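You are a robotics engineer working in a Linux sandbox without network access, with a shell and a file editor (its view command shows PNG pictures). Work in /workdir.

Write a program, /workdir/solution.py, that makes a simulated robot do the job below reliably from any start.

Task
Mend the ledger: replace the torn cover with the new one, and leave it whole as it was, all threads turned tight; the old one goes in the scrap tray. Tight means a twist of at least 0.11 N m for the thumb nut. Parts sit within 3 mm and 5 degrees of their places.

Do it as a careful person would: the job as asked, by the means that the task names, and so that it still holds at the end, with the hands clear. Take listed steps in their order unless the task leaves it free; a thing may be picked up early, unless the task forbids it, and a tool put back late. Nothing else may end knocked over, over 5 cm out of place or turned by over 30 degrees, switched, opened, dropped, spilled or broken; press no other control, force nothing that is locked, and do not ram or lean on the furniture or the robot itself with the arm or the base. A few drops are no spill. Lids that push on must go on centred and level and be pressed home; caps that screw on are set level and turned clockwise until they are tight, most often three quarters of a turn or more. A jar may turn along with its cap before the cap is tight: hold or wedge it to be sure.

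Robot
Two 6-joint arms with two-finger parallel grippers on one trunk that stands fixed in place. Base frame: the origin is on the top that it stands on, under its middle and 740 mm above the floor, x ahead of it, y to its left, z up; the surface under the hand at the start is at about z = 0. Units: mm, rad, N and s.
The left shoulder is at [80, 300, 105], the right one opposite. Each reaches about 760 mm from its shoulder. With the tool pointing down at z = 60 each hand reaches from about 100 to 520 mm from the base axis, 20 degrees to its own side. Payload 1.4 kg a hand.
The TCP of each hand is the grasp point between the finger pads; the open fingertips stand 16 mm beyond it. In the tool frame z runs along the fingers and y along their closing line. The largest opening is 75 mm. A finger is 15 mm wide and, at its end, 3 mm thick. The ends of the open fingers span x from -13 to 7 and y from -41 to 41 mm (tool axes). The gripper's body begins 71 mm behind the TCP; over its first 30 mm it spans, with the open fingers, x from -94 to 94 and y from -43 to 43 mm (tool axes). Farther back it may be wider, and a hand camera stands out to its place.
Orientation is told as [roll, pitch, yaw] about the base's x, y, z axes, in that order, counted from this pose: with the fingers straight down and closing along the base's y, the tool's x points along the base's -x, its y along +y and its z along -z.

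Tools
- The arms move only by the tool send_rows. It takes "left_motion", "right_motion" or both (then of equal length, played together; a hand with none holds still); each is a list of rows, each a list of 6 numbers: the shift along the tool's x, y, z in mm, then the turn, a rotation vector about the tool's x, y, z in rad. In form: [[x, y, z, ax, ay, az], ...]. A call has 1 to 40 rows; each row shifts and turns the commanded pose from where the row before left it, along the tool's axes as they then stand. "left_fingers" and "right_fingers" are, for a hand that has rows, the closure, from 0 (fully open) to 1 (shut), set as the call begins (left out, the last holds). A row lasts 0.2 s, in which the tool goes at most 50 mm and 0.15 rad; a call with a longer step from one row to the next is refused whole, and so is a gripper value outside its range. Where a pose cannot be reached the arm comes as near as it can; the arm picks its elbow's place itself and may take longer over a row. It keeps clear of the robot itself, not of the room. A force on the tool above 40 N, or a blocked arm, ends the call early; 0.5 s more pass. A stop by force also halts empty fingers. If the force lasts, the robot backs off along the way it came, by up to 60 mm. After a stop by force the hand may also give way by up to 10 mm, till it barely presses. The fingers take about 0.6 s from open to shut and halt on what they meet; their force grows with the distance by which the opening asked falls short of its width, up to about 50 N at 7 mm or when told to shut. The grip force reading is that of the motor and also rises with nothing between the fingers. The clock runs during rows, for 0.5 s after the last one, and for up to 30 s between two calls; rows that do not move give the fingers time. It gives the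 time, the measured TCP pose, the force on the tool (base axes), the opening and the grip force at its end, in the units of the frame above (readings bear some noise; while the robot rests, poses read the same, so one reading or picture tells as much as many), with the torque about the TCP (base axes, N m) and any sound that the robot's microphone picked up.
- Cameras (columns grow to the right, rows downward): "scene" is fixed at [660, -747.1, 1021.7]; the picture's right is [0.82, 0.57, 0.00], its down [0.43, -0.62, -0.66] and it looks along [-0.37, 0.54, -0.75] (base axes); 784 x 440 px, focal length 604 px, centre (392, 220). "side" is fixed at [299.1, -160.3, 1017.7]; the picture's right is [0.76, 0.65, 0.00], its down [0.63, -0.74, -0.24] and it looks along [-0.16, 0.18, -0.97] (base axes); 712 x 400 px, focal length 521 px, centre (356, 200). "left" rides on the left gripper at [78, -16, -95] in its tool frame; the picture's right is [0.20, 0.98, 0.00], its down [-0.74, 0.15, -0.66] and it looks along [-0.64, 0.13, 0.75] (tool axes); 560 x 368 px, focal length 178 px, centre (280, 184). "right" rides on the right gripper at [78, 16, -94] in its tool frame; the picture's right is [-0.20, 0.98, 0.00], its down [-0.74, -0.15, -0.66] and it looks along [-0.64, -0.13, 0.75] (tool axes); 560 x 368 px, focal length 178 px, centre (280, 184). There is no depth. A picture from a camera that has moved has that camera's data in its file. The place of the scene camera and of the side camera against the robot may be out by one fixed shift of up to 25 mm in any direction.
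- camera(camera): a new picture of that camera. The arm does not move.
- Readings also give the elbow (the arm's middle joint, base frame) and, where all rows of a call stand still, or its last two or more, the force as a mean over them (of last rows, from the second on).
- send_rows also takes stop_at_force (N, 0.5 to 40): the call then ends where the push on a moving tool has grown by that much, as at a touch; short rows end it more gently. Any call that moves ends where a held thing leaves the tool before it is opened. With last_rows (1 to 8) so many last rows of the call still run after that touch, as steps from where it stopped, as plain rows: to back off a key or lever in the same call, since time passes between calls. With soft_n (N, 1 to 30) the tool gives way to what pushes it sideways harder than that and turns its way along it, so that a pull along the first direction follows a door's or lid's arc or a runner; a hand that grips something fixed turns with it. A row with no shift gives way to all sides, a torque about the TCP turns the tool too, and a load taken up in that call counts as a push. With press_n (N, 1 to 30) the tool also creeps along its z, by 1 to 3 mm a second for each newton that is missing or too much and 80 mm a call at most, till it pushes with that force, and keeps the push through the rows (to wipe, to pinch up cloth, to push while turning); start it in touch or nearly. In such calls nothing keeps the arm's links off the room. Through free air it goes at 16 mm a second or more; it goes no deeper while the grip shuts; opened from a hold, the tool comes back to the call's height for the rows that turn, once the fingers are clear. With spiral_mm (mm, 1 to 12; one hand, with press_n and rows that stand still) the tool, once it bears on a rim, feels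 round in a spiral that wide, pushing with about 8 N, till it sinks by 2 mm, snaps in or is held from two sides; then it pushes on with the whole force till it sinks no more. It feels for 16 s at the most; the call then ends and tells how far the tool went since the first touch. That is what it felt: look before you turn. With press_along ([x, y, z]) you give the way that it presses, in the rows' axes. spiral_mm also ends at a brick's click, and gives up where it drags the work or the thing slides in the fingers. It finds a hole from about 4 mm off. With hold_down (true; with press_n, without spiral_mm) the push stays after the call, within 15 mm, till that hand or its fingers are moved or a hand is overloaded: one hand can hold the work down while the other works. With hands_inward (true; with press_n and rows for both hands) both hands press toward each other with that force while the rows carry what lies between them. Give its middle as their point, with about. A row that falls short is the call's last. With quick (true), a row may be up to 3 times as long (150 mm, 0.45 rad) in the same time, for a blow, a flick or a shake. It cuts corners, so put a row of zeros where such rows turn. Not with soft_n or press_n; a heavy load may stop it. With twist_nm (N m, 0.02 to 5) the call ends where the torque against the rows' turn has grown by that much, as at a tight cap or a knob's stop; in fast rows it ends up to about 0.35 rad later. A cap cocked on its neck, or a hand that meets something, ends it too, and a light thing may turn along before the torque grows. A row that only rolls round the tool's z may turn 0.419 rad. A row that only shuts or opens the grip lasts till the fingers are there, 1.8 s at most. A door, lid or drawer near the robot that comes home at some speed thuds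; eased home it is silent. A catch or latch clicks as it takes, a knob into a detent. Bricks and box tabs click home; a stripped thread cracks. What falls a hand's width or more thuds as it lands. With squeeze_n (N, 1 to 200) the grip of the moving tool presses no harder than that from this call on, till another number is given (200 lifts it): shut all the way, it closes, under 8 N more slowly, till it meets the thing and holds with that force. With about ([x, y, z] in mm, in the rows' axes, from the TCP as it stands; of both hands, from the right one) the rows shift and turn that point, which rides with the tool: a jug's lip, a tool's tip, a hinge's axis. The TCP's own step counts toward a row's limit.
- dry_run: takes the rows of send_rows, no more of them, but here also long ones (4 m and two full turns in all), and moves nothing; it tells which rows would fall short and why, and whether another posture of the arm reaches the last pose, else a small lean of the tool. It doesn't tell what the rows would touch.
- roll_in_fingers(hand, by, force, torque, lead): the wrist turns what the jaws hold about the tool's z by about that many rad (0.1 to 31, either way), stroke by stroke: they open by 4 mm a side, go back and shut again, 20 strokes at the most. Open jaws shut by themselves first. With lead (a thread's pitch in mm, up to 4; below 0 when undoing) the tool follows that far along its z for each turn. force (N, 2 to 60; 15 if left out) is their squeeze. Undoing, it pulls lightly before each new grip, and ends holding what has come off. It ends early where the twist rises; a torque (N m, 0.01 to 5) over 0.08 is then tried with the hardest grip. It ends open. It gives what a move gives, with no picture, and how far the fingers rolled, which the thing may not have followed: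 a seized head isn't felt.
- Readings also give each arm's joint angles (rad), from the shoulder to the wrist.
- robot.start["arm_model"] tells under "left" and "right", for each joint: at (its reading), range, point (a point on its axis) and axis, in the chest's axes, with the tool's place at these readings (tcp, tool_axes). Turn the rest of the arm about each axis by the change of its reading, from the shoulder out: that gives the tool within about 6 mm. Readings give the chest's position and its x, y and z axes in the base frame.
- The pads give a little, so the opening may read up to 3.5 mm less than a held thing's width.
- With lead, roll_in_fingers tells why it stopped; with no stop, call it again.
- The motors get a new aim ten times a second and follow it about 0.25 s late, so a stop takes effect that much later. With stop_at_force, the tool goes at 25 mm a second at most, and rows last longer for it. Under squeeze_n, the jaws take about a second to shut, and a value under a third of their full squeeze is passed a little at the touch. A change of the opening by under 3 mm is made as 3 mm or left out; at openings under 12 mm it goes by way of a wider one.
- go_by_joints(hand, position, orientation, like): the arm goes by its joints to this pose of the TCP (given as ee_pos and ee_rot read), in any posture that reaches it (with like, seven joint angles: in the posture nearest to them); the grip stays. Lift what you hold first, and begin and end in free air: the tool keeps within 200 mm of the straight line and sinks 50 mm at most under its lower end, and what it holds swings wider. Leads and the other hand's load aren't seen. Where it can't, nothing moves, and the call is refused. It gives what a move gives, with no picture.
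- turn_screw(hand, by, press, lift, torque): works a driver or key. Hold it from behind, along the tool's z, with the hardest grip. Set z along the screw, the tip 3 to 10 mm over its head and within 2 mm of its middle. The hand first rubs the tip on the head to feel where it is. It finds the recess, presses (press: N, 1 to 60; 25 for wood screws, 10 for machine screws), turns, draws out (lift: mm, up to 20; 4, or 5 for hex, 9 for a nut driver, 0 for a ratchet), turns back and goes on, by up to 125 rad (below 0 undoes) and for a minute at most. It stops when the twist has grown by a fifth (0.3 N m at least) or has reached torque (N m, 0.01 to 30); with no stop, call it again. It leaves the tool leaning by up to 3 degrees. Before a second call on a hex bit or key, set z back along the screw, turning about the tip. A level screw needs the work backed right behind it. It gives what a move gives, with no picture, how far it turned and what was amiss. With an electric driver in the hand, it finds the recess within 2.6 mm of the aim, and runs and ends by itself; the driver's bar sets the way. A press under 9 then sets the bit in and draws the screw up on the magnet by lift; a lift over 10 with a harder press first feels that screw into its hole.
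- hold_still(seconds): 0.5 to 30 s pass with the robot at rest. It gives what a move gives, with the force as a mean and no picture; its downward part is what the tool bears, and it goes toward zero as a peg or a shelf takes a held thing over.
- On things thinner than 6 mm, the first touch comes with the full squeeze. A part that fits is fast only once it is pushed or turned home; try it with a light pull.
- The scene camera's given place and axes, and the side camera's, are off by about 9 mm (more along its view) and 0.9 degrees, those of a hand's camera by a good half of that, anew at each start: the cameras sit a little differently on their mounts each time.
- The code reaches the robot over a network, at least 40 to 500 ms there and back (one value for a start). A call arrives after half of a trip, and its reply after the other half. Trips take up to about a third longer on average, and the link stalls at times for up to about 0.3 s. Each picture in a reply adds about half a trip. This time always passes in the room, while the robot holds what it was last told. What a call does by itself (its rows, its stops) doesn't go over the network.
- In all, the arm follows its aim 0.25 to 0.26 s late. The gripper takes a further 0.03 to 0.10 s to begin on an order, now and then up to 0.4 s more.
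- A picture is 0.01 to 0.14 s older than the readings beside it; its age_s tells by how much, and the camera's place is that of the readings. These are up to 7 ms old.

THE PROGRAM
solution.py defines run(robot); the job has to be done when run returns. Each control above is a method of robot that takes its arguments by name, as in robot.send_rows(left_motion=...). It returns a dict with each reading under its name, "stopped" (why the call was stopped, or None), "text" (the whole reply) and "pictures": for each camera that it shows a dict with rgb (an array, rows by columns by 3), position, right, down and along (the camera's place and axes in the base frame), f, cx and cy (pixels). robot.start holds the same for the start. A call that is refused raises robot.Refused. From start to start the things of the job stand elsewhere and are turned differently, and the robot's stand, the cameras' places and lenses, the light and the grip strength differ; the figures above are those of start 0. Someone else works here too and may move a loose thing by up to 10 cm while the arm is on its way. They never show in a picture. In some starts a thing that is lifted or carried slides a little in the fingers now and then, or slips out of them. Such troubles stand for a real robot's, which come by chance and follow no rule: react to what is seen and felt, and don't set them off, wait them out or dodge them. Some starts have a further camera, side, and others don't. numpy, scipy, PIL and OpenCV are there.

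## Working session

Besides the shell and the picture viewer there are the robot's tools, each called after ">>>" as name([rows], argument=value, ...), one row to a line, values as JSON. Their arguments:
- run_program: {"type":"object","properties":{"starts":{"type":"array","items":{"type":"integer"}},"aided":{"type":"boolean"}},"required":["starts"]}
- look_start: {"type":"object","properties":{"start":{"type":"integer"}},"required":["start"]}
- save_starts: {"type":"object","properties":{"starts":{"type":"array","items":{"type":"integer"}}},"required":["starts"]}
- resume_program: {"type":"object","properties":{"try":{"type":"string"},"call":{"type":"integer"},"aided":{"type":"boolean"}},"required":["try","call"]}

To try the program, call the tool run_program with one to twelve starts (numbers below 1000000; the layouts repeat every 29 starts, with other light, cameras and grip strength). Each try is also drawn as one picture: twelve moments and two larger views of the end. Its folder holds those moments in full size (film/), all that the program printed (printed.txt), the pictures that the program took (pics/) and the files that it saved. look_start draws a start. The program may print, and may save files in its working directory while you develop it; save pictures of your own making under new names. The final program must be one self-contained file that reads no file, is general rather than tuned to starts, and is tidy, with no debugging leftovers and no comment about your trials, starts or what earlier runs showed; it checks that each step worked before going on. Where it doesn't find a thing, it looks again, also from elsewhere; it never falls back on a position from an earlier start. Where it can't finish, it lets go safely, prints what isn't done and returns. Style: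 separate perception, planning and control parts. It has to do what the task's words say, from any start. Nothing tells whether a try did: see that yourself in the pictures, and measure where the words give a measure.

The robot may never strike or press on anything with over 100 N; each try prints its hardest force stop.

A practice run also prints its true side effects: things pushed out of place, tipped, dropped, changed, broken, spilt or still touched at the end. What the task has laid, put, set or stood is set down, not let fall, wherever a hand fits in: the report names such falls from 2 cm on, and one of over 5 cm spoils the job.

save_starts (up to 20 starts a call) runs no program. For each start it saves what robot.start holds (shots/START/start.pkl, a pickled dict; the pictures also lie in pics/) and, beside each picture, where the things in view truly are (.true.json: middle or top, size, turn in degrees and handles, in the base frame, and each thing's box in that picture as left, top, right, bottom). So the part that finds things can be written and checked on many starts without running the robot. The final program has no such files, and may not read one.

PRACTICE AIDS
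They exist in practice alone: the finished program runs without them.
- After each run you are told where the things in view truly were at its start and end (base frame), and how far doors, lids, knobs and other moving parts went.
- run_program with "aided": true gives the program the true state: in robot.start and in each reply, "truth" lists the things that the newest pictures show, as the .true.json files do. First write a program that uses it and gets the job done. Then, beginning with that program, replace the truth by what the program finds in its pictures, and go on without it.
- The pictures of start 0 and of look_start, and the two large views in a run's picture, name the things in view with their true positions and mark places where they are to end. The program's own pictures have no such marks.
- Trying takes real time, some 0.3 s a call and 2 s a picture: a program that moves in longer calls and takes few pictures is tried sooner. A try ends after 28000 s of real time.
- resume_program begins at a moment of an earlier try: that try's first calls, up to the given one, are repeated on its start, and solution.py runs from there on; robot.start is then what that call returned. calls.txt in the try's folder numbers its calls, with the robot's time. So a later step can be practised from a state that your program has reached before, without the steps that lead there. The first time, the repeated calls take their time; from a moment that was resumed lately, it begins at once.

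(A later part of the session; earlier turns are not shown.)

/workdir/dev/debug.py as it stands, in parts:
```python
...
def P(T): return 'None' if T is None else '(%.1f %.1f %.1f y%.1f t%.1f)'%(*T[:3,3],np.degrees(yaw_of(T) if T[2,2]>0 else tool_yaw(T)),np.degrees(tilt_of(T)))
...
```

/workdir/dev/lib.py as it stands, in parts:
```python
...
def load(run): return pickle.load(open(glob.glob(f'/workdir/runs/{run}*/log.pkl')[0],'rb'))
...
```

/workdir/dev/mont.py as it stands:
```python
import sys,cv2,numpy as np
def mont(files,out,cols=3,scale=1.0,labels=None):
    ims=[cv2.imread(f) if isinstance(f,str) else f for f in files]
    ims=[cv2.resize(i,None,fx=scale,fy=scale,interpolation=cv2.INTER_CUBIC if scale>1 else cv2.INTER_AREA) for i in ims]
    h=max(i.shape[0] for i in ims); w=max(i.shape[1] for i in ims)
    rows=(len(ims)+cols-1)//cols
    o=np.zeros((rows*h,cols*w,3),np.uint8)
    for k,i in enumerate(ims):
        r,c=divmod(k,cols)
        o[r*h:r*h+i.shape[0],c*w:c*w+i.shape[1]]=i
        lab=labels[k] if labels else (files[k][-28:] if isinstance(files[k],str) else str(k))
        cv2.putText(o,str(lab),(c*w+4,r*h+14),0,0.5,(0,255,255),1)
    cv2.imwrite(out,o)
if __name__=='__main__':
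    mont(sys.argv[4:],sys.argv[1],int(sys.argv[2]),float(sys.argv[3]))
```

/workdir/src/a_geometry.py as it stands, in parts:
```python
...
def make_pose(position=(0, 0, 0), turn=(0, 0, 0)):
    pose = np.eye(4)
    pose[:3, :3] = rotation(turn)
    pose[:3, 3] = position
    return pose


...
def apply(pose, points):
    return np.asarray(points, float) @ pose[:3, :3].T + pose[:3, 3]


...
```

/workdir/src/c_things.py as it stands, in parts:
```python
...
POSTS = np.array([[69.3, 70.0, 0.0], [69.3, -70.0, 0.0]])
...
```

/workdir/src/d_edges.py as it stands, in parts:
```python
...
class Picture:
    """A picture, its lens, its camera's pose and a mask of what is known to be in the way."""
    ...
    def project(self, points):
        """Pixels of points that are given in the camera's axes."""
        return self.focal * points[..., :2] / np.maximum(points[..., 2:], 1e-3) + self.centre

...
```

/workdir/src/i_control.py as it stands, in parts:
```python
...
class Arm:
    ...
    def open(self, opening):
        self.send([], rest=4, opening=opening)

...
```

```bash
cd /workdir && cat dev/show.py dev/lib.py | head -70; python3 - <<'E'
import pickle
L=pickle.load(open('/workdir/runs/013_start4/log.pkl','rb'))
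print([i for i,(n,k,r) in enumerate(L) if n=='camera' and 120<i<210])
print([ (i,list(r['pictures'])) for i,(n,k,r) in enumerate(L) if n!='camera' and r.get('pictures')][:10])
E
```

```text
"""show.py DIR call[:k] ... draws the fits made on those calls (best, or k-th)."""
from lib import *
def fits_of(d):
    d=glob.glob(f'/workdir/runs/{d}*')[0] if d!='rp' else '/workdir/dev/rp'
    return pickle.load(open(d+'/log.pkl','rb')),pickle.load(open(d+'/fits.pkl','rb'))
def rebuild(L,f):
    p=Picture(list(L[f['call']][2]['pictures'].values())[0]);p.hidden=np.unpackbits(f['hidden']).reshape(p.hidden.shape);p.pose=f['cam']
    o=Outline();o.pieces=[0]*len(f['edges']['points']);o.blocks=f['blocks'];o.__dict__['edges']=Edges(**f['edges']);return o,p
if __name__=='__main__':
    L,F=fits_of(sys.argv[1]);ims=[];lab=[];zoom=float(os.environ.get('Z',1)) if (os:=__import__('os')) else 1
    for a in sys.argv[2:]:
        c,*k=a.split(':');fs=[f for f in F if f['call']==int(c)]
        if not fs: im=np.asarray(list(L[int(c)][2]['pictures'].values())[0]['rgb'])[:,:,::-1].copy();ims.append(im[:250] if im.shape[1]==560 else cv2.resize(im,(445,250)));lab.append(a);continue
        f=fs[int(k[0])] if k else max(fs,key=lambda f:f['matched']*f['share']);o,p=rebuild(L,f)
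        crop=(0,0,560,250) if zoom==1 else (280-280/zoom,max(0,120-125/zoom),280+280/zoom,max(0,120-125/zoom)+250/zoom)
        ims.append(draw(o,p,f['pose'],zoom*1.0,.9,crop));lab.append(f"{a} {f['matched']}/{f['share']:.2f}")
    mont(ims,'/workdir/view/m.png',3 if len(ims)>4 else 2,1,lab)
import sys,pickle,glob,json,time
sys.path.insert(0,'/workdir/dev')
for f in sorted(glob.glob('/workdir/src/*.py')): exec(compile(open(f).read(),f,'exec'))
from mont import mont
np.set_printoptions(suppress=True,precision=2,linewidth=200)
def rp(reply,side):
    pose=np.eye(4);pose[:3,:3]=Rotation.from_euler('xyz',reply[side+'_ee_rot']).as_matrix();pose[:3,3]=reply[side+'_ee_pos'];return pose@POINT_DOWN
def misses(o,pic,X):
    e=o.seen_from(pic,X);n,pl,s=edge_candidates(pic,e,X,3);m=pl-(pic.project(apply(X,e.points))*n).sum(1)[:,None]
    b=np.minimum(s,.3)*np.exp(-.5*(m/.7)**2);b/=b.sum(1,keepdims=True)+.03
    return e,n,(b*m).sum(1)/(b.sum(1)+1e-9),b.sum(1)
def draw(o,pic,X,S=2,gamma=.8,crop=None):
    im=cv2.resize((255*(np.clip(pic.rgb,0,255)/255)**gamma).astype(np.uint8)[:,:,::-1].copy(),None,fx=S,fy=S,interpolation=cv2.INTER_CUBIC)
    if len(o.seen_from(pic,X).points):
        e,n,m,w=misses(o,pic,X)
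        for p,w in zip(pic.project(apply(X,e.points)),w): cv2.circle(im,tuple(int(v) for v in((p+.5)*S-.5)*8),10,(0,255,0) if w>.4 else (0,0,255),-1,cv2.LINE_AA,3)
    cs,_=cv2.findContours(cv2.resize(pic.hidden,None,fx=S,fy=S,interpolation=0),1,1);cv2.drawContours(im,cs,-1,(255,0,255),1)
    if crop: im=im[int(crop[1]*S):int(crop[3]*S),int(crop[0]*S):int(crop[2]*S)]
    return im
def true_pose(t): return flat_pose(t['centre'][0],t['centre'][1],t['foot_top_z'][0],np.radians(t['yaw']))
def load(run): return pickle.load(open(glob.glob(f'/workdir/runs/{run}*/log.pkl')[0],'rb'))
def angles_of(chain,r,h): return chain.solve(read_pose(r,h),np.array(r[h+'_joint angles'])[Chain.JOINTS])
def start_cal(st):
    ch={h:Chain(st,h) for h in('left','right')};cal=Calibration(st,ch)
    for h in ch:
        f=fit_outline(fingers_outline(h),Picture(st['pictures'][h]),inverse(cal.mount(h)),[4.5,2.7,4.5]+[.005]*3);cal.add(h,None,f)
    return ch,cal
def hand_pic(cal,d,last,h):
    p=Picture(d);q=angles_of(cal.chains[h],last,h);p.pose=cal.tool(h,q)@cal.mount(h)
    for b in hand_bodies(last[h+'_gripper_width']): p.hide(apply(inverse(cal.mount(h)),b))
    return p,q
BACKLASH=np.radians([.12,.03,0.001,0.001,.045,.05])
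def walk(L):
    """Yields (index, hand, picture data, last reading, angles less slack, reply) for hand pictures."""
    ch={h:Chain(L[0][2],h) for h in('left','right')};sl={h:np.zeros(6) for h in ch};q={}
    for i,(name,k,r) in enumerate(L):
        if 'left_ee_pos' in r:
            last=r
            for h in ch:
                n=angles_of(ch[h],r,h);sl[h]=np.clip(sl[h]+n-q.get(h,n),-BACKLASH,BACKLASH);q[h]=n
        if name=='camera' and k['camera'] in ch: h=k['camera'];yield i,h,r['pictures'][h],last,q[h]-sl[h],r
def hand_pic(cal,d,last,h,q):
    p=Picture(d);p.pose=cal.tool(h,q)@cal.mount(h)
    for b in hand_bodies(last[h+'_gripper_width']): p.hide(apply(inverse(cal.mount(h)),b))
    return p
[123, 125, 133, 136, 143, 146, 149, 151, 153, 155, 157, 160, 162, 169, 171, 176, 181, 183, 190, 194, 206]
[(0, ['scene', 'right', 'left', 'side'])]
```

```bash
cd /workdir && cat > dev/z1.py <<'E'
from lib import *
L=load('013_start4');F=pickle.load(open('/workdir/runs/013_start4/fits.pkl','rb'))
ims=[];lab=[]
for c in (146,194):
    fs=[f for f in F if f['call']==c and len(f['edges']['points'])<150]
    print(c,[(f['matched'],round(f['share'],2),len(f['edges']['points'])) for f in F if f['call']==c])
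    p=Picture(list(L[c][2]['pictures'].values())[0])
    if not fs: continue
    f=max(fs,key=lambda f:f['matched']*f['share'])
    for post in POSTS:
        uv=p.project(apply(f['pose'],(post+(0,0,37))[None]))[0]
        x,y=uv.astype(int)
        if 20<x<540 and 20<y<348:
            im=np.asarray(p.rgb,np.uint8)[y-20:y+20,x-20:x+20,::-1]
            ims.append(cv2.resize(im,None,fx=9,fy=9,interpolation=cv2.INTER_CUBIC));lab.append(str(c))
mont(ims,'/workdir/view/m.png',4,1,lab)
E
cd dev && python3 z1.py
```

```text
146 [(106, np.float64(0.95), 158)]
194 [(111, np.float64(0.85), 280), (37, np.float64(0.92), 158)]Traceback (most recent call last):
  File "/workdir/dev/z1.py", line 16, in <module>
    mont(ims,'/workdir/view/m.png',4,1,lab)
    ~~~~^^^^^^^^^^^^^^^^^^^^^^^^^^^^^^^^^^^
  File "/workdir/dev/mont.py", line 5, in mont
    h=max(i.shape[0] for i in ims); w=max(i.shape[1] for i in ims)
ValueError: max() iterable argument is empty
```

```bash
cd /workdir/dev && sed -i "s/len(f\['edges'\]\['points'\])<150/len(f['edges']['points'])==158/" z1.py && python3 z1.py
```

```text
146 [(106, np.float64(0.95), 158)]
194 [(111, np.float64(0.85), 280), (37, np.float64(0.92), 158)]
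```

View /workdir/view/m.png

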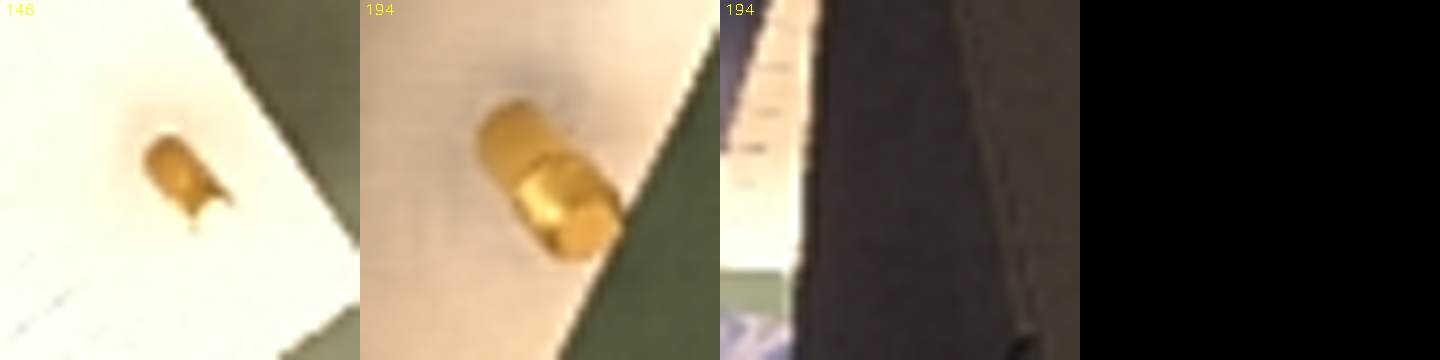

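```bash
cd /workdir && sed -n 198,206p runs/013_start4/calls.txt; cp solution.py dev/last_full.py; cat > dev/raw.py <<'E'
import numpy as np
def show(tag,r,names=('new cover','post-bound')):
    t=[(x['centre'][:2],x['foot_top_z'],x['yaw'],x['tilt']) for x in r.get('truth',[]) if any(n in x['name'] for n in names)]
    print(tag,r['left_ee_pos'],np.degrees(r['left_ee_rot']).round(1),'F',r.get('left_mean force',r['left_contact_force']),'M',r['left_moment'],r['left_gripper_width'],(r['stopped'] or '')[:60],str(t).replace('.0',''))
Z=[0]*6
E
cat dev/raw.py - > solution.py <<'E'
def run(robot):
    show('s',robot.start)
    def go(tag,rows,**k): r=robot.send_rows(left_motion=rows,**k);show(tag,r);return r
    go('down2',[[0,0,2,0,0,0],Z])
    for k in range(2):
        for ax in (0,1):
            for d in (2,-4,2):
                v=[0]*6;v[ax]=d/2;go(f'w{ax} {d}',[v,v,Z])
        go('down2',[[0,0,2,0,0,0],Z])
    for k in range(5): go('down3',[[0,0,3,0,0,0],Z,Z])
E
```

```text
198 562.6 s send_rows
199 563.6 s send_rows
200 564.6 s send_rows
201 565.5 s send_rows
202 568.2 s send_rows
203 570.2 s send_rows
204 571.8 s send_rows
205 573.5 s send_rows
206 573.6 s camera
```

>>> resume_program(try="013_start4", call=202, aided=true)

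```text
start 4: the program ran to its end; ended at 591 s after 20 calls; force stops 0; side effects: lg cover is still touched; picture: runs/014_start4/film.png
truly, at the start (base frame, mm): post-bound ledger middle [303.0, 22.0, 23.0], turned 96.0 degrees; new cover middle [288.0, -268.0, 6.0], turned -21.0 degrees; thumb nut middle [365.0, 99.0, 46.0], turned 96.0 degrees; thumb nut middle [226.0, 83.0, 46.0], turned 96.0 degrees; torn cover middle [303.0, 22.0, 33.0], turned 96.0 degrees; scrap top [255.0, 245.0, 4.0], turned 90.0 degrees; scrap tray middle [255.0, 245.0, 14.0], turned 90.0 degrees; pocket volume middle [255.0, -484.0, 62.0], turned 90.0 degrees; pocket volume middle [255.0, -538.0, 62.0], turned 90.0 degrees; sorting stand middle [255.0, -565.0, 19.0], turned 90.0 degrees; pocket volume middle [255.0, -592.0, 62.0], turned -90.0 degrees; pocket volume middle [255.0, -646.0, 62.0], turned 90.0 degrees
truly, at the end (base frame, mm): post-bound ledger middle [303.0, 22.0, 23.0], turned 97.0 degrees; new cover middle [303.0, 22.0, 33.0], turned 98.0 degrees; thumb nut middle [429.0, 165.0, 7.0], turned 120.0 degrees; thumb nut middle [117.0, 77.0, 7.0], turned 62.0 degrees; torn cover middle [252.0, 245.0, 10.0], turned 90.0 degrees; scrap top [255.0, 245.0, 4.0], turned 90.0 degrees; pocket volume middle [255.0, -484.0, 62.0], turned 90.0 degrees; scrap tray middle [255.0, 245.0, 14.0], turned 90.0 degrees; pocket volume middle [255.0, -538.0, 62.0], turned 90.0 degrees; pocket volume middle [255.0, -592.0, 62.0], turned -90.0 degrees; sorting stand middle [255.0, -565.0, 19.0], turned 90.0 degrees; pocket volume middle [255.0, -646.0, 62.0], turned 90.0 degrees
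9, -0.6] M [0.06, -0.08, 0.0] 25.5  [([303, 22], [0, 46], 97, 0), ([303, 22], [38, 51], 97, 0)]
w1 2 [292.5, 83.7, 60.6] [-3.2 -0.7  9.9] F [0.6, -1.2, 1.2] M [0.05, -0.16, -0.02] 25.5  [([303, 22], [0, 46], 97, 0), ([303, 22], [38, 51], 97, 0)]
w1 -4 [291.7, 82.6, 60.3] [-3.1 -0.6  9.9] F [-1.2, 0.8, -0.4] M [0.0, -0.1, 0.02] 25.5  [([303, 22], [0, 46], 97, 0), ([303, 22], [38, 51], 98, 0)]
w1 2 [291.9, 82.8, 60.4] [-3.1 -0.6  9.9] F [-0.5, 0.4, 0.5] M [0.03, -0.03, 0.03] 25.5  [([303, 22], [0, 46], 97, 0), ([303, 22], [38, 51], 98, 0)]
down2 [292.1, 83.0, 60.3] [-3.1 -0.6 10. ] F [-1.4, 1.1, 0.4] M [0.06, -0.13, 0.05] 25.5  [([303, 22], [0, 46], 97, 0), ([303, 22], [38, 51], 98, 0)]
w0 2 [291.8, 82.7, 60.4] [-3.2 -0.8  9.9] F [1.9, -0.7, 1.9] M [0.05, -0.17, 0.01] 25.5  [([303, 22], [0, 46], 97, 0), ([303, 22], [38, 51], 98, 0)]
w0 -4 [292.9, 83.9, 59.9] [-3.2 -0.8 10. ] F [-1.6, 0.8, 1.0] M [0.06, -0.12, -0.01] 25.5  [([303, 22], [0, 46], 97, 0), ([303, 22], [38, 51], 97, 0)]
w0 2 [292.4, 83.4, 60.1] [-3.2 -0.8  9.9] F [-1.3, 0.1, 1.2] M [0.04, -0.12, 0.02] 25.5  [([303, 22], [0, 46], 97, 0), ([303, 22], [38, 51], 97, 0)]
w1 2 [292.9, 84.0, 60.1] [-3.2 -0.8  9.9] F [0.1, -0.2, 2.1] M [0.09, -0.14, 0.01] 25.5  [([303, 22], [0, 46], 97, 0), ([303, 22], [38, 51], 97, 0)]
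w1 -4 [291.7, 82.6, 60.1] [-3.1 -0.7  9.8] F [-1.8, 2.8, 0.3] M [0.07, -0.14, 0.06] 25.5  [([303, 22], [0, 46], 97, 0), ([303, 22], [38, 51], 98, 0)]
w1 2 [292.5, 83.4, 60.1] [-3.1 -0.7  9.9] F [0.0, -1.1, 1.7] M [0.1, -0.12, 0.0] 25.5  [([303, 22], [0, 46], 97, 0), ([303, 22], [38, 51], 97, 0)]
down2 [292.7, 83.5, 59.7] [-3.1 -0.7 10. ] F [0.0, -0.5, 3.4] M [0.12, -0.2, 0.0] 25.5  [([303, 22], [0, 46], 97, 0), ([303, 22], [37, 51], 97, 1)]
down3 [292.2, 82.9, 58.4] [-3.2 -0.8  9.8] F [-0.27, 0.19, 3.22] M [0.12, -0.21, 0.02] 25.5  [([303, 22], [0, 46], 97, 0), ([303, 22], [33, 52], 98, 2)]
down3 [292.2, 83.0, 56.5] [-3.3 -0.8  9.9] F [-0.42, 0.13, 4.29] M [0.12, -0.23, -0.02] 25.5  [([303, 22], [0, 46], 97, 0), ([303, 22], [28, 54], 98, 3)]
down3 [292.0, 82.8, 56.0] [-3.4 -0.8  9.8] F [0.42, 0.83, 6.61] M [-0.04, -0.21, -0.01] 25.5  [([303, 22], [0, 46], 97, 0), ([303, 22], [27, 54], 98, 4)]
down3 [292.0, 82.6, 55.7] [-3.4 -0.8  9.8] F [0.2, 1.07, 8.25] M [-0.08, -0.26, 0.0] 25.5  [([303, 22], [0, 46], 97, 0), ([303, 22], [27, 54], 98, 4)]
down3 [291.6, 82.1, 48.7] [-3.3 -0.6  9.7] F [1.11, 0.22, 5.07] M [0.09, 0.3, -0.01] 25.5  [([303, 22], [0, 46], 97, 0), ([303, 22], [27, 40], 98, 0)]
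```

```bash
cd /workdir && head -4 runs/014_start4/printed.txt; cat dev/raw.py - > solution.py <<'E'
def run(robot):
    def go(tag,rows,**k): r=robot.send_rows(left_motion=rows,**k);show(tag,r,('new cover',));return r
    go('down4',[[0,0,4,0,0,0],Z])
    for ax,amp in ((0,5),(1,5),(5,.035)):
        for d in (1,-2,1):
            v=[0]*6;v[ax]=d*amp/4;go(f'w{ax} {d}',[v,v,v,v,Z])
    for k in range(2): go('down3',[[0,0,3,0,0,0],Z,Z])
E
```

```text
s [292.1, 83.5, 61.0] [-2.8 -0.4  9.8] F [1.5, 0.2, 0.2] M [0.05, 0.05, -0.01] 25.5 stopped in row 9 (left hand): the force on the tool changed  [([303, 22], [0, 46], 97, 0), ([303, 22], [38, 51], 97, 0)]
down2 [292.1, 83.3, 60.7] [-3.  -0.5  9.8] F [1.0, -0.3, 1.2] M [0.07, -0.07, 0.0] 25.5  [([303, 22], [0, 46], 97, 0), ([303, 22], [38, 51], 97, 0)]
w0 2 [291.8, 82.8, 60.7] [-3.1 -0.7  9.8] F [2.4, 0.5, 1.1] M [0.08, -0.14, 0.02] 25.5  [([303, 22], [0, 46], 97, 0), ([303, 22], [38, 51], 97, 0)]
w0 -4 [292.7, 83.9, 60.4] [-3.  -0.6 10. ] F [-1.1, 0.5, 0.3] M [0.06, -0.13, 0.07] 25.5  [([303, 22], [0, 46], 97, 0), ([303, 22], [38, 51], 97, 0)]
```

>>> resume_program(try="013_start4", call=202, aided=true)

```text
start 4: the program ran to its end; ended at 586 s after 12 calls; force stops 0; side effects: lg cover is still touched; picture: runs/015_start4/film.png
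truly, at the start (base frame, mm): post-bound ledger middle [303.0, 22.0, 23.0], turned 96.0 degrees; new cover middle [288.0, -268.0, 6.0], turned -21.0 degrees; thumb nut middle [365.0, 99.0, 46.0], turned 96.0 degrees; thumb nut middle [226.0, 83.0, 46.0], turned 96.0 degrees; torn cover middle [303.0, 22.0, 33.0], turned 96.0 degrees; scrap top [255.0, 245.0, 4.0], turned 90.0 degrees; scrap tray middle [255.0, 245.0, 14.0], turned 90.0 degrees; pocket volume middle [255.0, -484.0, 62.0], turned 90.0 degrees; pocket volume middle [255.0, -538.0, 62.0], turned 90.0 degrees; sorting stand middle [255.0, -565.0, 19.0], turned 90.0 degrees; pocket volume middle [255.0, -592.0, 62.0], turned -90.0 degrees; pocket volume middle [255.0, -646.0, 62.0], turned 90.0 degrees
truly, at the end (base frame, mm): post-bound ledger middle [303.0, 22.0, 23.0], turned 97.0 degrees; new cover middle [303.0, 22.0, 35.0], turned 98.0 degrees; thumb nut middle [429.0, 165.0, 7.0], turned 120.0 degrees; thumb nut middle [117.0, 77.0, 7.0], turned 62.0 degrees; torn cover middle [252.0, 245.0, 10.0], turned 90.0 degrees; scrap top [255.0, 245.0, 4.0], turned 90.0 degrees; pocket volume middle [255.0, -484.0, 62.0], turned 90.0 degrees; scrap tray middle [255.0, 245.0, 14.0], turned 90.0 degrees; pocket volume middle [255.0, -538.0, 62.0], turned 90.0 degrees; pocket volume middle [255.0, -592.0, 62.0], turned -90.0 degrees; sorting stand middle [255.0, -565.0, 19.0], turned 90.0 degrees; pocket volume middle [255.0, -646.0, 62.0], turned 90.0 degrees
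down4 [292.2, 82.9, 60.1] [-3.  -0.6  9.8] F [0.8, 0.3, 2.6] M [0.08, -0.1, 0.01] 25.5  [([303, 22], [37, 51], 97, 1)]
w0 1 [291.5, 82.2, 59.3] [-3.2 -1.2 10. ] F [1.4, -1.2, 2.9] M [0.09, -0.15, 0.01] 25.5  [([303, 22], [35, 52], 98, 1)]
w0 -2 [294.1, 84.4, 57.1] [-2.7 -0.3  9.7] F [-0.5, -0.9, -0.7] M [0.1, 0.02, 0.0] 25.5  [([304, 22], [33, 49], 97, 1)]
w0 1 [292.6, 83.1, 54.9] [-2.8 -0.3  9.7] F [2.0, -0.5, -0.6] M [0.06, 0.05, -0.01] 25.5  [([304, 22], [31, 46], 97, 1)]
w1 1 [292.7, 84.6, 54.1] [-3.1 -0.5  9.7] F [2.3, -1.6, -1.0] M [0.06, -0.02, -0.06] 25.5  [([303, 22], [30, 45], 97, 1)]
w1 -2 [291.9, 81.8, 55.4] [-2.5 -0.3  9.7] F [-1.0, 2.2, -2.3] M [0.02, 0.01, -0.08] 25.5  [([303, 21], [31, 47], 97, 1)]
w1 1 [291.9, 83.1, 54.1] [-2.5 -0.3  9.8] F [1.7, -0.4, 0.1] M [0.03, 0.05, 0.02] 25.5  [([303, 22], [29, 45], 97, 1)]
w5 1 [291.8, 83.1, 53.9] [-2.7 -0.2  8.9] F [-1.5, 0.7, -1.3] M [-0.01, 0.02, 0.17] 25.5  [([302, 22], [30, 45], 97, 1)]
w5 -2 [292.3, 83.1, 53.7] [-2.5 -0.3 10.3] F [2.1, -1.4, -0.2] M [0.05, 0.05, -0.19] 25.5  [([303, 22], [29, 45], 98, 1)]
w5 1 [292.1, 83.0, 53.7] [-2.5 -0.3  9.9] F [-0.8, 0.4, -1.5] M [0.06, -0.03, 0.03] 25.5  [([303, 22], [29, 45], 98, 1)]
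down3 [291.8, 82.8, 53.4] [-2.5 -0.3  9.9] F [0.8, -0.17, -0.2] M [0.06, -0.01, 0.0] 25.5  [([303, 22], [29, 45], 98, 1)]
down3 [292.0, 82.4, 51.4] [-2.6 -0.3  9.9] F [0.32, -0.29, -0.32] M [-0.03, 0.06, 0.05] 25.5  [([303, 22], [27, 43], 98, 1)]
```

```bash
cd /workdir/dev && cat > z2.py <<'E'
from lib import *
for run in ('004_start0','004_start12','005_start1','005_start12','006_start1','013_start4','013_start5'):
    try: L=load(run)
    except Exception as e: print(run,e);continue
    F=[];M=[]
    for n,k,r in L[:60]:
        for h in('left','right'):
            if n=='send_rows' and h+'_motion' in k and h+'_mean force' in r and r[h+'_gripper_width']>35: F.append(r[h+'_mean force']);M.append(r[h+'_moment'])
    if F: print(run,len(F),np.mean(F,0),np.std(F,0),np.abs(F).max(0),np.std(M,0))
L=load('013_start5')
for c in (42,43,87,88):
    rows=np.array(L[c][1]['left_motion']);T=np.eye(4);P=[]
    for r in rows: T=T@make_pose(r[:3],r[3:]);P.append(np.r_[T[:3,3],np.degrees(T[:2,2])])
    print(c,np.array(P)[4::6].round(2).tolist())
print(L[87][2]['text'][-300:])
E
python3 z2.py; cat ../src/a_geometry.py | sed -n 1,102p; sed -n '/STEP 3/,/STEP 4/p' ../runs/013_start4/trace.txt | cut -c1-200
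```

```text
006_start1 list index out of range
013_start4 19 [0.28 0.1  0.04] [1.23 1.02 0.96] [2.32 2.04 1.93] [0.02 0.03 0.02]
013_start5 19 [0.58 0.03 0.35] [1.15 1.34 0.83] [2.66 2.75 1.32] [0.02 0.03 0.03]
42 [[0.0, 0.0, 0.0, 0.0, 0.0], [-2.09, -0.71, 1.98, -0.12, -0.29], [-1.88, -0.21, 2.38, 0.04, -0.35], [-0.88, 0.14, 2.47, 0.23, -0.49], [0.38, 0.05, 2.12, 0.34, -0.62]]
43 [[0.25, 0.04, 0.25, -0.01, -0.01], [1.21, 0.66, 0.69, 0.1, -0.04], [1.9, 1.67, 0.67, 0.31, -0.02], [1.97, 2.47, 0.28, 0.51, 0.05], [1.46, 2.55, -0.35, 0.6, 0.12]]
87 [[0.0, 0.0, 0.0, 0.0, 0.0], [-0.86, 0.16, 0.57, 0.03, 0.03], [-0.85, 0.58, 1.09, 0.16, -0.03], [0.06, 1.06, 1.22, 0.31, -0.15], [1.37, 1.22, 0.83, 0.4, -0.26]]
88 [[0.25, 0.09, 0.26, -0.01, -0.01], [1.1, 0.92, 0.76, 0.07, -0.04], [1.6, 2.07, 0.75, 0.25, -0.02], [1.55, 2.75, 0.26, 0.42, 0.03], [1.01, 2.61, -0.46, 0.49, 0.09]]
er_width: 74.9
right_grasp_force: 0.0
right_joint angles: [-0.248, 0.01, 0.0, 1.667, 1.463, 1.574, 0.002]
right_elbow: [82.0, -305.9, 368.9]
left joints allow a turn about the tool's z of: [4.014, 0.0]
chest position: [0.1, -0.1, 105.0]
chest axes: [[1.0, 0.0, 0.0], [0.0, 1.0, 0.0], [0.0, 0.0, 1.0]]
import itertools
from dataclasses import dataclass
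from functools import cached_property

import cv2
import numpy as np
from scipy import ndimage
from scipy.optimize import least_squares
from scipy.spatial.transform import Rotation


# =====================================================================================
# Geometry. Poses are 4 x 4 matrices, lengths are in mm, angles in rad.
# =====================================================================================

POINT_DOWN = np.diag([-1.0, 1.0, -1.0, 1.0])


def rotation(vector):
    return cv2.Rodrigues(np.asarray(vector, float))[0]


def rotation_vector(matrix):
    return Rotation.from_matrix(matrix[:3, :3]).as_rotvec()


def make_pose(position=(0, 0, 0), turn=(0, 0, 0)):
    pose = np.eye(4)
    pose[:3, :3] = rotation(turn)
    pose[:3, 3] = position
    return pose


def shift(x=0.0, y=0.0, z=0.0):
    return make_pose((x, y, z))


def flat_pose(x, y, z, yaw):
    return make_pose((x, y, z), (0, 0, yaw))


def down_pose(position, yaw):
    """A tool pose with the fingers straight down; at yaw 0 they close along the base's y."""
    return make_pose(position, (0, 0, yaw)) @ POINT_DOWN


def inverse(pose):
    out = np.eye(4)
    out[:3, :3] = pose[:3, :3].T
    out[:3, 3] = -pose[:3, :3].T @ pose[:3, 3]
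    return out


def apply(pose, points):
    return np.asarray(points, float) @ pose[:3, :3].T + pose[:3, 3]


def twist_of(pose):
    """The six numbers (shift, rotation vector) that make_pose turns into this pose."""
    return np.r_[pose[:3, 3], rotation_vector(pose)]


def flattened(pose, z):
    return flat_pose(pose[0, 3], pose[1, 3], z, yaw_of(pose))


def distance(first, second):
    return float(np.linalg.norm(first[:3, 3] - second[:3, 3]))


def yaw_of(pose):
    return float(np.arctan2(pose[1, 0], pose[0, 0]))


def tool_yaw(pose):
    return float(np.arctan2(-pose[1, 0], -pose[0, 0]))


def tilt_of(pose):
    return float(np.arccos(min(1.0, abs(pose[2, 2]))))


def wrap(angle):
    return (angle + np.pi) % (2 * np.pi) - np.pi


def heading(angle):
    return np.array([np.cos(angle), np.sin(angle), 0.0])


def blend(first, second, share):
    """The pose that lies this share of the way from the first to the second."""
    step = twist_of(inverse(first) @ second) * share
    return first @ make_pose(step[:3], step[3:])


def adjoint(pose):
    """Carries a small twist from the pose's own axes into those that the pose is given in."""
    out = np.zeros((6, 6))
    out[:3, :3] = out[3:, 3:] = pose[:3, :3]
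    out[:3, 3:] = np.cross(pose[:3, 3], pose[:3, :3].T).T
    return out
116 STEP 3 at call 116
116 == scrap_torn_cover t=423
116 == find t=423 scrap tray
117   reset [0.6 -1.4 0.8 | 0.1 -0.1 0.0]
120 sight l scrap tray True (245.7 248.4 0.0 y90.7 t0.0) 112/0.91 <255 245 0 y90 t0>
120 == bring_cover t=428 torn cover
120 plan ('left', '-90', '(245.8 244.4 4.0 y90.7 t0.0)', True) 0.0s
120 == close_in t=428 left torn cover 46
121   send l {'opening': 46} (287.3 98.5 84.3 y8.2 t0.1) lag [-0.3 2.4 -2.5 | 0.2 -0.0 -0.1] F [0.01 0.48 0.27] M [0.01 0.02 0.02] w 45.8 
123 sight l torn cover True (296.1 25.3 27.0 y97.5 t0.0) 114/0.95 <303 22 27 y97 t0>
125 sight l torn cover True (296.1 25.4 27.0 y97.6 t0.0) 110/0.95 <303 22 27 y97 t0>
129   settled [0.4 -0.2 1.1 | -0.3 0.2 0.1]
131   send l {'opening': 0} (285.3 94.8 47.1 y7.5 t0.2) lag [0.7 0.7 0.5 | -0.2 0.1 -0.1] F [-0.2   0.28  0.02] M [-0.04 -0.05 -0.01] w 25.3 
131 == carry t=443 left
133 held torn cover [0.7 0.2 -0.2 | -0.0 -0.1 0.1] <300 24 51 y97 t1>
134   settled [1.3 0.8 -0.7 | -0.3 0.2 -0.1]
136 held torn cover [0.0 0.1 0.1 | 0.2 -0.2 -0.1] <238 200 58 y90 t1>
136 sight l scrap tray True (242.8 251.4 0.0 y90.5 t0.0) 44/0.96 <255 245 0 y90 t0>
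137 == set_down t=453 left 36
138   send l {'stop_at_force': 9} (245.1 317.8 36.6 y0.5 t1.0) lag [-0.8 0.4 0.3 | -0.6 -0.2 -0.2] F [ 0.6  0.6 -1.7] M [0.04 0.02 0.01] w 25.3 
139   settled [1.4 1.0 -0.1 | 0.2 0.2 0.1]
140   send l {'stop_at_force': 4} (241.3 318.2 24.8 y0.3 t0.2) lag [-1.8 0.8 -0.1 | -0.4 -0.1 0.0] F [ 1.1 -0.1  1.4] M [ 0.03  0.06 -0.04] w 25.3 STOP row 5 (left hand): the force on the tool changed
141   send l {'opening': 36} (241.3 317.7 24.9 y0.3 t0.4) lag [-1.8 0.3 -0.2 | -0.2 -0.1 -0.0] F [1.06 0.07 0.4 ] M [0.02 0.01 0.01] w 36.4 
143 sight l torn cover True (243.0 248.5 4.0 y90.4 t0.0) 142/0.95 <252 245 4 y90 t0>
143 STEP 4 at call 143
```

```bash
cd /workdir && cat src/d_edges.py src/e_search.py
```

```text
# =====================================================================================
# Perception, first part: fitting the outline of a thing to a picture
# =====================================================================================

class Picture:
    """A picture, its lens, its camera's pose and a mask of what is known to be in the way."""

    def __init__(self, data):
        self.rgb = np.asarray(data["rgb"], np.float32)
        self.focal = data["f"]
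        self.centre = np.array([data["cx"], data["cy"]]) - 0.5
        axes = np.array([data["right"], data["down"], data["along"]]).T
        self.pose = make_pose(data["position"], Rotation.from_matrix(axes).as_rotvec())
        self.hidden = np.zeros(self.rgb.shape[:2], np.uint8)

    @cached_property
    def chroma(self):
        """The logarithms of red and of blue over green, less the cast that shows on the table."""
        light = np.log(cv2.blur(self.rgb, (2, 2)) + 8)
        chroma = light[..., [0, 2]] - light[..., [1]]
        table = chroma[np.linalg.norm(chroma - TINTS["green"][0], axis=2) < 0.13]
        if len(table) > 2000:
            chroma -= np.median(table, axis=0) - TINTS["green"][0]
        return chroma

    def project(self, points):
        """Pixels of points that are given in the camera's axes."""
        return self.focal * points[..., :2] / np.maximum(points[..., 2:], 1e-3) + self.centre

    def sample(self, pixels):
        pixels = pixels.astype(np.float32)
        return cv2.remap(self.rgb, pixels[..., 0], pixels[..., 1], cv2.INTER_CUBIC,
                         borderMode=cv2.BORDER_REPLICATE)

    def shows(self, points):
        """Which of these points, in the camera's axes, lie in the open part of the picture."""
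        pixels = self.project(points)
        size = np.array(self.hidden.shape[::-1])
        inside = (points[..., 2] > 20) & ((pixels > 3) & (pixels < size - 4)).all(-1)
        cells = np.clip(pixels, 0, size - 1).astype(int)
        return inside & (self.hidden[cells[..., 1], cells[..., 0]] == 0)

    def hide(self, points, grow=2):
        """Masks the convex body round these points, which are given in the camera's axes."""
        points = points[points[:, 2] > 10]
        if len(points) >= 3:
            hull = cv2.convexHull(np.clip(self.project(points), -4000, 4000).astype(np.int32))
            cv2.fillConvexPoly(self.hidden, hull, 1)
            cv2.polylines(self.hidden, [hull], True, 1, 2 * grow + 1)


@dataclass
class Edges:
    """Short pieces of edge in a thing's own axes."""
    points: np.ndarray
    along: np.ndarray       # each piece from end to end
    inward: np.ndarray      # toward the side that has the stated contrast
    contrast: np.ndarray    # the colour of that side less the other's
    ridge: np.ndarray       # thin lines rather than steps
    facing: np.ndarray      # a piece is seen only from this side
    radius: np.ndarray      # not 0: the flank of an upright cylinder round the point

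    def __getitem__(self, which):
        return Edges(*(values[which] for values in vars(self).values()))


class Outline:
    """The edges of a thing, and the solid blocks of it that may hide some of them."""

    def __init__(self):
        self.pieces, self.blocks = [], []

    def add(self, point, along, inward, contrast, ridge=False, facing=(0, 0, 1), radius=0.0):
        contrast = np.asarray(contrast, float)
        self.pieces.append((point, along, inward, contrast / np.linalg.norm(contrast), ridge,
                            facing, radius))

    def line(self, start, end, inward, contrast, step=7.0, **kind):
        start, end = np.array(start, float), np.array(end, float)
        count = max(1, round(np.linalg.norm(end - start) / step))
        for k in range(count):
            self.add(start + (end - start) * (k + 0.5) / count, (end - start) / count, inward,
                     contrast, **kind)

    def ring(self, centre, radius, contrast, count=16, far_half=False):
        for angle in np.arange(count) * 2 * np.pi / count:
            self.add(centre + radius * heading(angle), heading(angle + np.pi / 2) * radius * 0.2,
                     -heading(angle), contrast, facing=-heading(angle) if far_half else (0, 0, 1))

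    def flanks(self, foot, height, radius, contrast, count=4):
        for side, k in itertools.product((-1, 1), range(count)):
            self.add(np.add(foot, (0, 0, height * (k + 0.5) / count)), (0, 0, height / count),
                     (0, 0, 0), contrast, radius=side * radius)

    @cached_property
    def edges(self):
        return Edges(*(np.array(values, float) for values in zip(*self.pieces)))

    def seen_from(self, picture, pose):
        """The edges that show when the thing has this pose in the camera's axes."""
        eye = inverse(pose)[:3, 3]
        edges = self.edges[np.arange(len(self.pieces))]
        across = np.cross((0, 0, 1), eye - edges.points)
        across /= np.linalg.norm(across, axis=1, keepdims=True) + 1e-9
        edges.points += across * edges.radius[:, None]
        edges.inward -= across * np.sign(edges.radius)[:, None]
        sight = eye - edges.points + 1e-9
        keep = (sight * edges.facing).sum(1) > 0.02 * np.linalg.norm(sight, axis=1)
        for low, high in self.blocks:
            first = (np.array(low) + 0.3 - edges.points) / sight
            second = (np.array(high) - 0.3 - edges.points) / sight
            enter, leave = np.minimum(first, second).max(1), np.maximum(first, second).min(1)
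            keep &= (leave <= enter) | (enter <= 0)
        return edges[keep & picture.shows(apply(pose, edges.points))]


@dataclass
class Fit:
    pose: np.ndarray        # of the thing in the camera's axes, held toward the guess
    free_pose: np.ndarray   # the same by the picture alone
    weight: np.ndarray      # the picture's information on a twist in the thing's axes
    matched: int
    share: float            # of the edges in view, those that were found

    def good(self, least_edges):
        """Whether enough edges were found, and in enough directions to fix the thing's place."""
        if self.matched < least_edges or self.share < 0.8:
            return False
        firmness = np.linalg.eigvalsh(self.weight[:2, :2])
        return self.matched * firmness[0] / firmness.sum() > 2

    @property
    def merit(self):
        return self.matched * self.share ** 2


def edge_candidates(picture, edges, pose, reach):
    """Across each edge: its normal in the picture, and the three best places with their strengths."""
    def pixels(points):
        return picture.project(apply(pose, points))

    middle = pixels(edges.points)
    along = pixels(edges.points + edges.along / 2) - pixels(edges.points - edges.along / 2)
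    normals = along[:, ::-1] * [1, -1]
    normals /= np.linalg.norm(normals, axis=1, keepdims=True) + 1e-9
    inward = pixels(edges.points + edges.inward * 0.1) - middle
    normals *= np.where((inward * normals).sum(1) < 0, -1, 1)[:, None]

    offsets = np.arange(-reach - 4, reach + 4.01, 0.5)
    grid = (middle[:, None, None] + offsets[None, :, None, None] * normals[:, None, None]
            + np.linspace(-0.4, 0.4, 5)[None, None, :, None] * along[:, None, None])
    colours = picture.sample(grid.reshape(len(middle), -1, 2)).reshape(*grid.shape[:3], 3).mean(2)
    signal = np.einsum("nlc,nc->nl", colours, edges.contrast)
    response = np.where(edges.ridge[:, None] > 0,
                        -8 * ndimage.gaussian_filter1d(signal, 2.0, axis=1, order=2),
                        4 * ndimage.gaussian_filter1d(signal, 1.5, axis=1, order=1))
    response /= ndimage.uniform_filter1d(colours.mean(2), 13, axis=1) + 25

    inner = response[:, 8:-8]
    peaks = np.where((inner > response[:, 7:-9]) & (inner >= response[:, 9:-7]) & (inner > 0.04),
                     inner, 0)
    best = np.argsort(-peaks, axis=1)[:, :3]
    strength = np.take_along_axis(peaks, best, 1)
    before, at, after = (np.take_along_axis(response, best + 8 + k, 1) for k in (-1, 0, 1))
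    fine = 0.25 * (before - after) / np.minimum(before - 2 * at + after, -1e-9) * (strength > 0)
    return normals, (middle * normals).sum(1)[:, None] + offsets[best + 8] + fine, strength


def edge_slopes(picture, points, normals, pose):
    """How each edge moves across itself with a twist in the thing's axes."""
    seen = apply(pose, points)
    depth = np.maximum(seen[:, 2:], 1.0)
    slope = np.c_[normals / depth, -(normals * seen[:, :2]).sum(1, keepdims=True) / depth ** 2]
    slope = picture.focal * slope @ pose[:3, :3]
    return np.c_[slope, np.cross(points, slope)]


FIT_STAGES = ((30, (14, 9, 6, 4, 3)), (10, (4, 3, 2)), (4, (1.5, 1.0, 0.7)), (3, (0.7, 0.6, 0.6)))


def fit_outline(outline, picture, guess, spread, first_stage=0):
    """Draws the outline onto the picture's edges, with ever less tolerance for a miss.

    The guess is in the camera's axes; spread tells how far it may be off, as a twist.
    """
    pose, prior = guess.copy(), np.diag(np.asarray(spread, float) ** -2)
    for reach, tolerances in FIT_STAGES[first_stage:]:
        edges = outline.seen_from(picture, pose)
        if len(edges.points) < 4:
            return Fit(guess, guess, np.zeros((6, 6)), 0, 0.0)
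        normals, places, strength = edge_candidates(picture, edges, pose, reach)
        for tolerance in np.repeat(tolerances, 3):
            now = (picture.project(apply(pose, edges.points)) * normals).sum(1)
            misses = places - now[:, None]
            belief = np.minimum(strength, 0.3) * np.exp(-0.5 * (misses / tolerance) ** 2)
            belief /= belief.sum(1, keepdims=True) + 0.03
            slopes = edge_slopes(picture, edges.points, normals, pose)
            weight = (slopes.T * belief.sum(1)) @ slopes / tolerance ** 2
            pull = slopes.T @ (belief * misses).sum(1) / tolerance ** 2
            step = np.linalg.solve(weight + prior, pull - prior @ twist_of(inverse(guess) @ pose))
            last, pose = pose, pose @ make_pose(step[:3], step[3:])
    free = np.linalg.solve(weight + np.diag([1e-3] * 3 + [50.0] * 3), pull)
    found = belief.sum(1) > 0.4
    return Fit(pose, last @ make_pose(free[:3], free[3:]), weight, int(found.sum()), found.mean())


# =====================================================================================
# Perception, second part: colours on a plan of the table
# =====================================================================================

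class Plan:
    """A grid over all of the table that the arms can work on; rows go with x, columns with y."""

    LOW, HIGH = np.array([-40.0, -660.0]), np.array([640.0, 660.0])

    def __init__(self, cell):
        self.cell = cell
        axes = [np.arange(low, high, cell) for low, high in zip(self.LOW, self.HIGH)]
        self.places = np.stack(np.meshgrid(*axes, indexing="ij"), -1)
        self.shape = self.places.shape[:2]

    def cells(self, points):
        cells = np.round((np.asarray(points)[..., :2] - self.LOW) / self.cell).astype(int)
        return tuple(np.moveaxis(np.clip(cells, 0, np.array(self.shape) - 1), -1, 0))

    def footprint(self, corners):
        mask = np.zeros(self.shape, np.uint8)
        cells = ((corners[:, :2] - self.LOW) / self.cell)[:, ::-1]
        cv2.fillConvexPoly(mask, cv2.convexHull(np.round(cells * 16).astype(np.int32)), 1, shift=4)
        return mask > 0

    def tinted(self, picture, z, tints):
        """For each tint, the cells that show it if what the picture shows lies at height z."""
        points = np.concatenate([self.places, np.full((*self.shape, 1), z)], -1)
        seen = apply(inverse(picture.pose), points)
        steep = np.linalg.norm(seen, axis=-1) < 3.2 * (picture.pose[2, 3] - z)
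        pixels = picture.project(seen).astype(np.float32)
        chroma = cv2.remap(picture.chroma, pixels[..., 0], pixels[..., 1], cv2.INTER_LINEAR)
        shown = picture.shows(seen) & steep
        return [(shown & has_tint(chroma, tint)).astype(np.float32) for tint in tints]


def has_tint(chroma, tint):
    wanted, leeway = TINTS[tint]
    if tint in ("grey", "white"):
        return np.linalg.norm(chroma - wanted, axis=-1) < leeway
    ratio = (chroma[..., 0] + 1j * chroma[..., 1]) / complex(*wanted)
    return (np.abs(np.angle(ratio)) < leeway) & (np.abs(ratio) > 0.6)


def rough_places(picture, thing, level, count=2):
    """Poses at which a patch of the thing's colour and size stands out from the table."""
    is_round = thing.half[0] == thing.half[1]
    plan = Plan(2.5 if is_round else 6.0)
    own, table = plan.tinted(picture, level + thing.face, (thing.tint, "green"))
    reach = int(np.linalg.norm(thing.half) / plan.cell) + 6
    offsets = np.moveaxis(np.mgrid[-reach:reach + 1, -reach:reach + 1], 0, -1) * plan.cell
    yaws = np.radians([0] if is_round else range(0, 180, 9))
    scores = []
    for yaw in yaws:
        beyond = (np.abs(offsets @ rotation((0, 0, yaw))[:2, :2]) - thing.half).max(-1) / plan.cell
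        inside, around = beyond <= 0, (beyond > 1) & (beyond <= 4)
        inside, around = (inside / inside.sum(), around / around.sum())
        scores.append(cv2.filter2D(own, -1, inside - around, borderType=cv2.BORDER_CONSTANT)
                      + cv2.filter2D(table, -1, around / 3 - inside, borderType=cv2.BORDER_CONSTANT))
    best, best_yaw = np.max(scores, axis=0), yaws[np.argmax(scores, axis=0)]
    poses = []
    for _ in range(count):
        cell = np.unravel_index(best.argmax(), best.shape)
        if best[cell] < (0.55 if is_round else 0.25):
            break
        poses.append(flat_pose(*plan.places[cell], level, best_yaw[cell]))
        best[np.linalg.norm(plan.places - plan.places[cell], axis=-1) < 1.2 * thing.half[0] + 8] = 0
    return poses


class Terrain:
    """Heights on the table. What is neither bare table nor a known thing counts as tall."""

    TALL = 118.0

    def __init__(self, plan, table, things):
        self.plan = plan
        patches, _ = ndimage.label(table)
        hull = plan.footprint(plan.places[patches == np.bincount(patches[table]).argmax()])
        tall = ndimage.binary_opening(hull & ~table, iterations=3)
        self.heights = np.where(ndimage.binary_dilation(tall, iterations=2), self.TALL, 0.0)
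        for thing in things:
            for solid in thing.solids:
                corners = apply(thing.pose, box_corners(*solid))
                cells = plan.footprint(corners)
                self.heights[cells] = np.maximum(self.heights[cells], corners[:, 2].max())
        self.room = ndimage.distance_transform_edt(hull & (self.heights == 0)) * plan.cell
        self.padded = ndimage.grey_dilation(self.heights, size=(5, 5))

    def headroom(self, points):
        """How far the lowest of these points is over what stands under or close beside it."""
        return float((points[..., 2] - self.padded[self.plan.cells(points)]).min())

    def elbow_room(self, points):
        """How far these points are from anything that is not bare table."""
        return float(self.room[self.plan.cells(points)].min())
```

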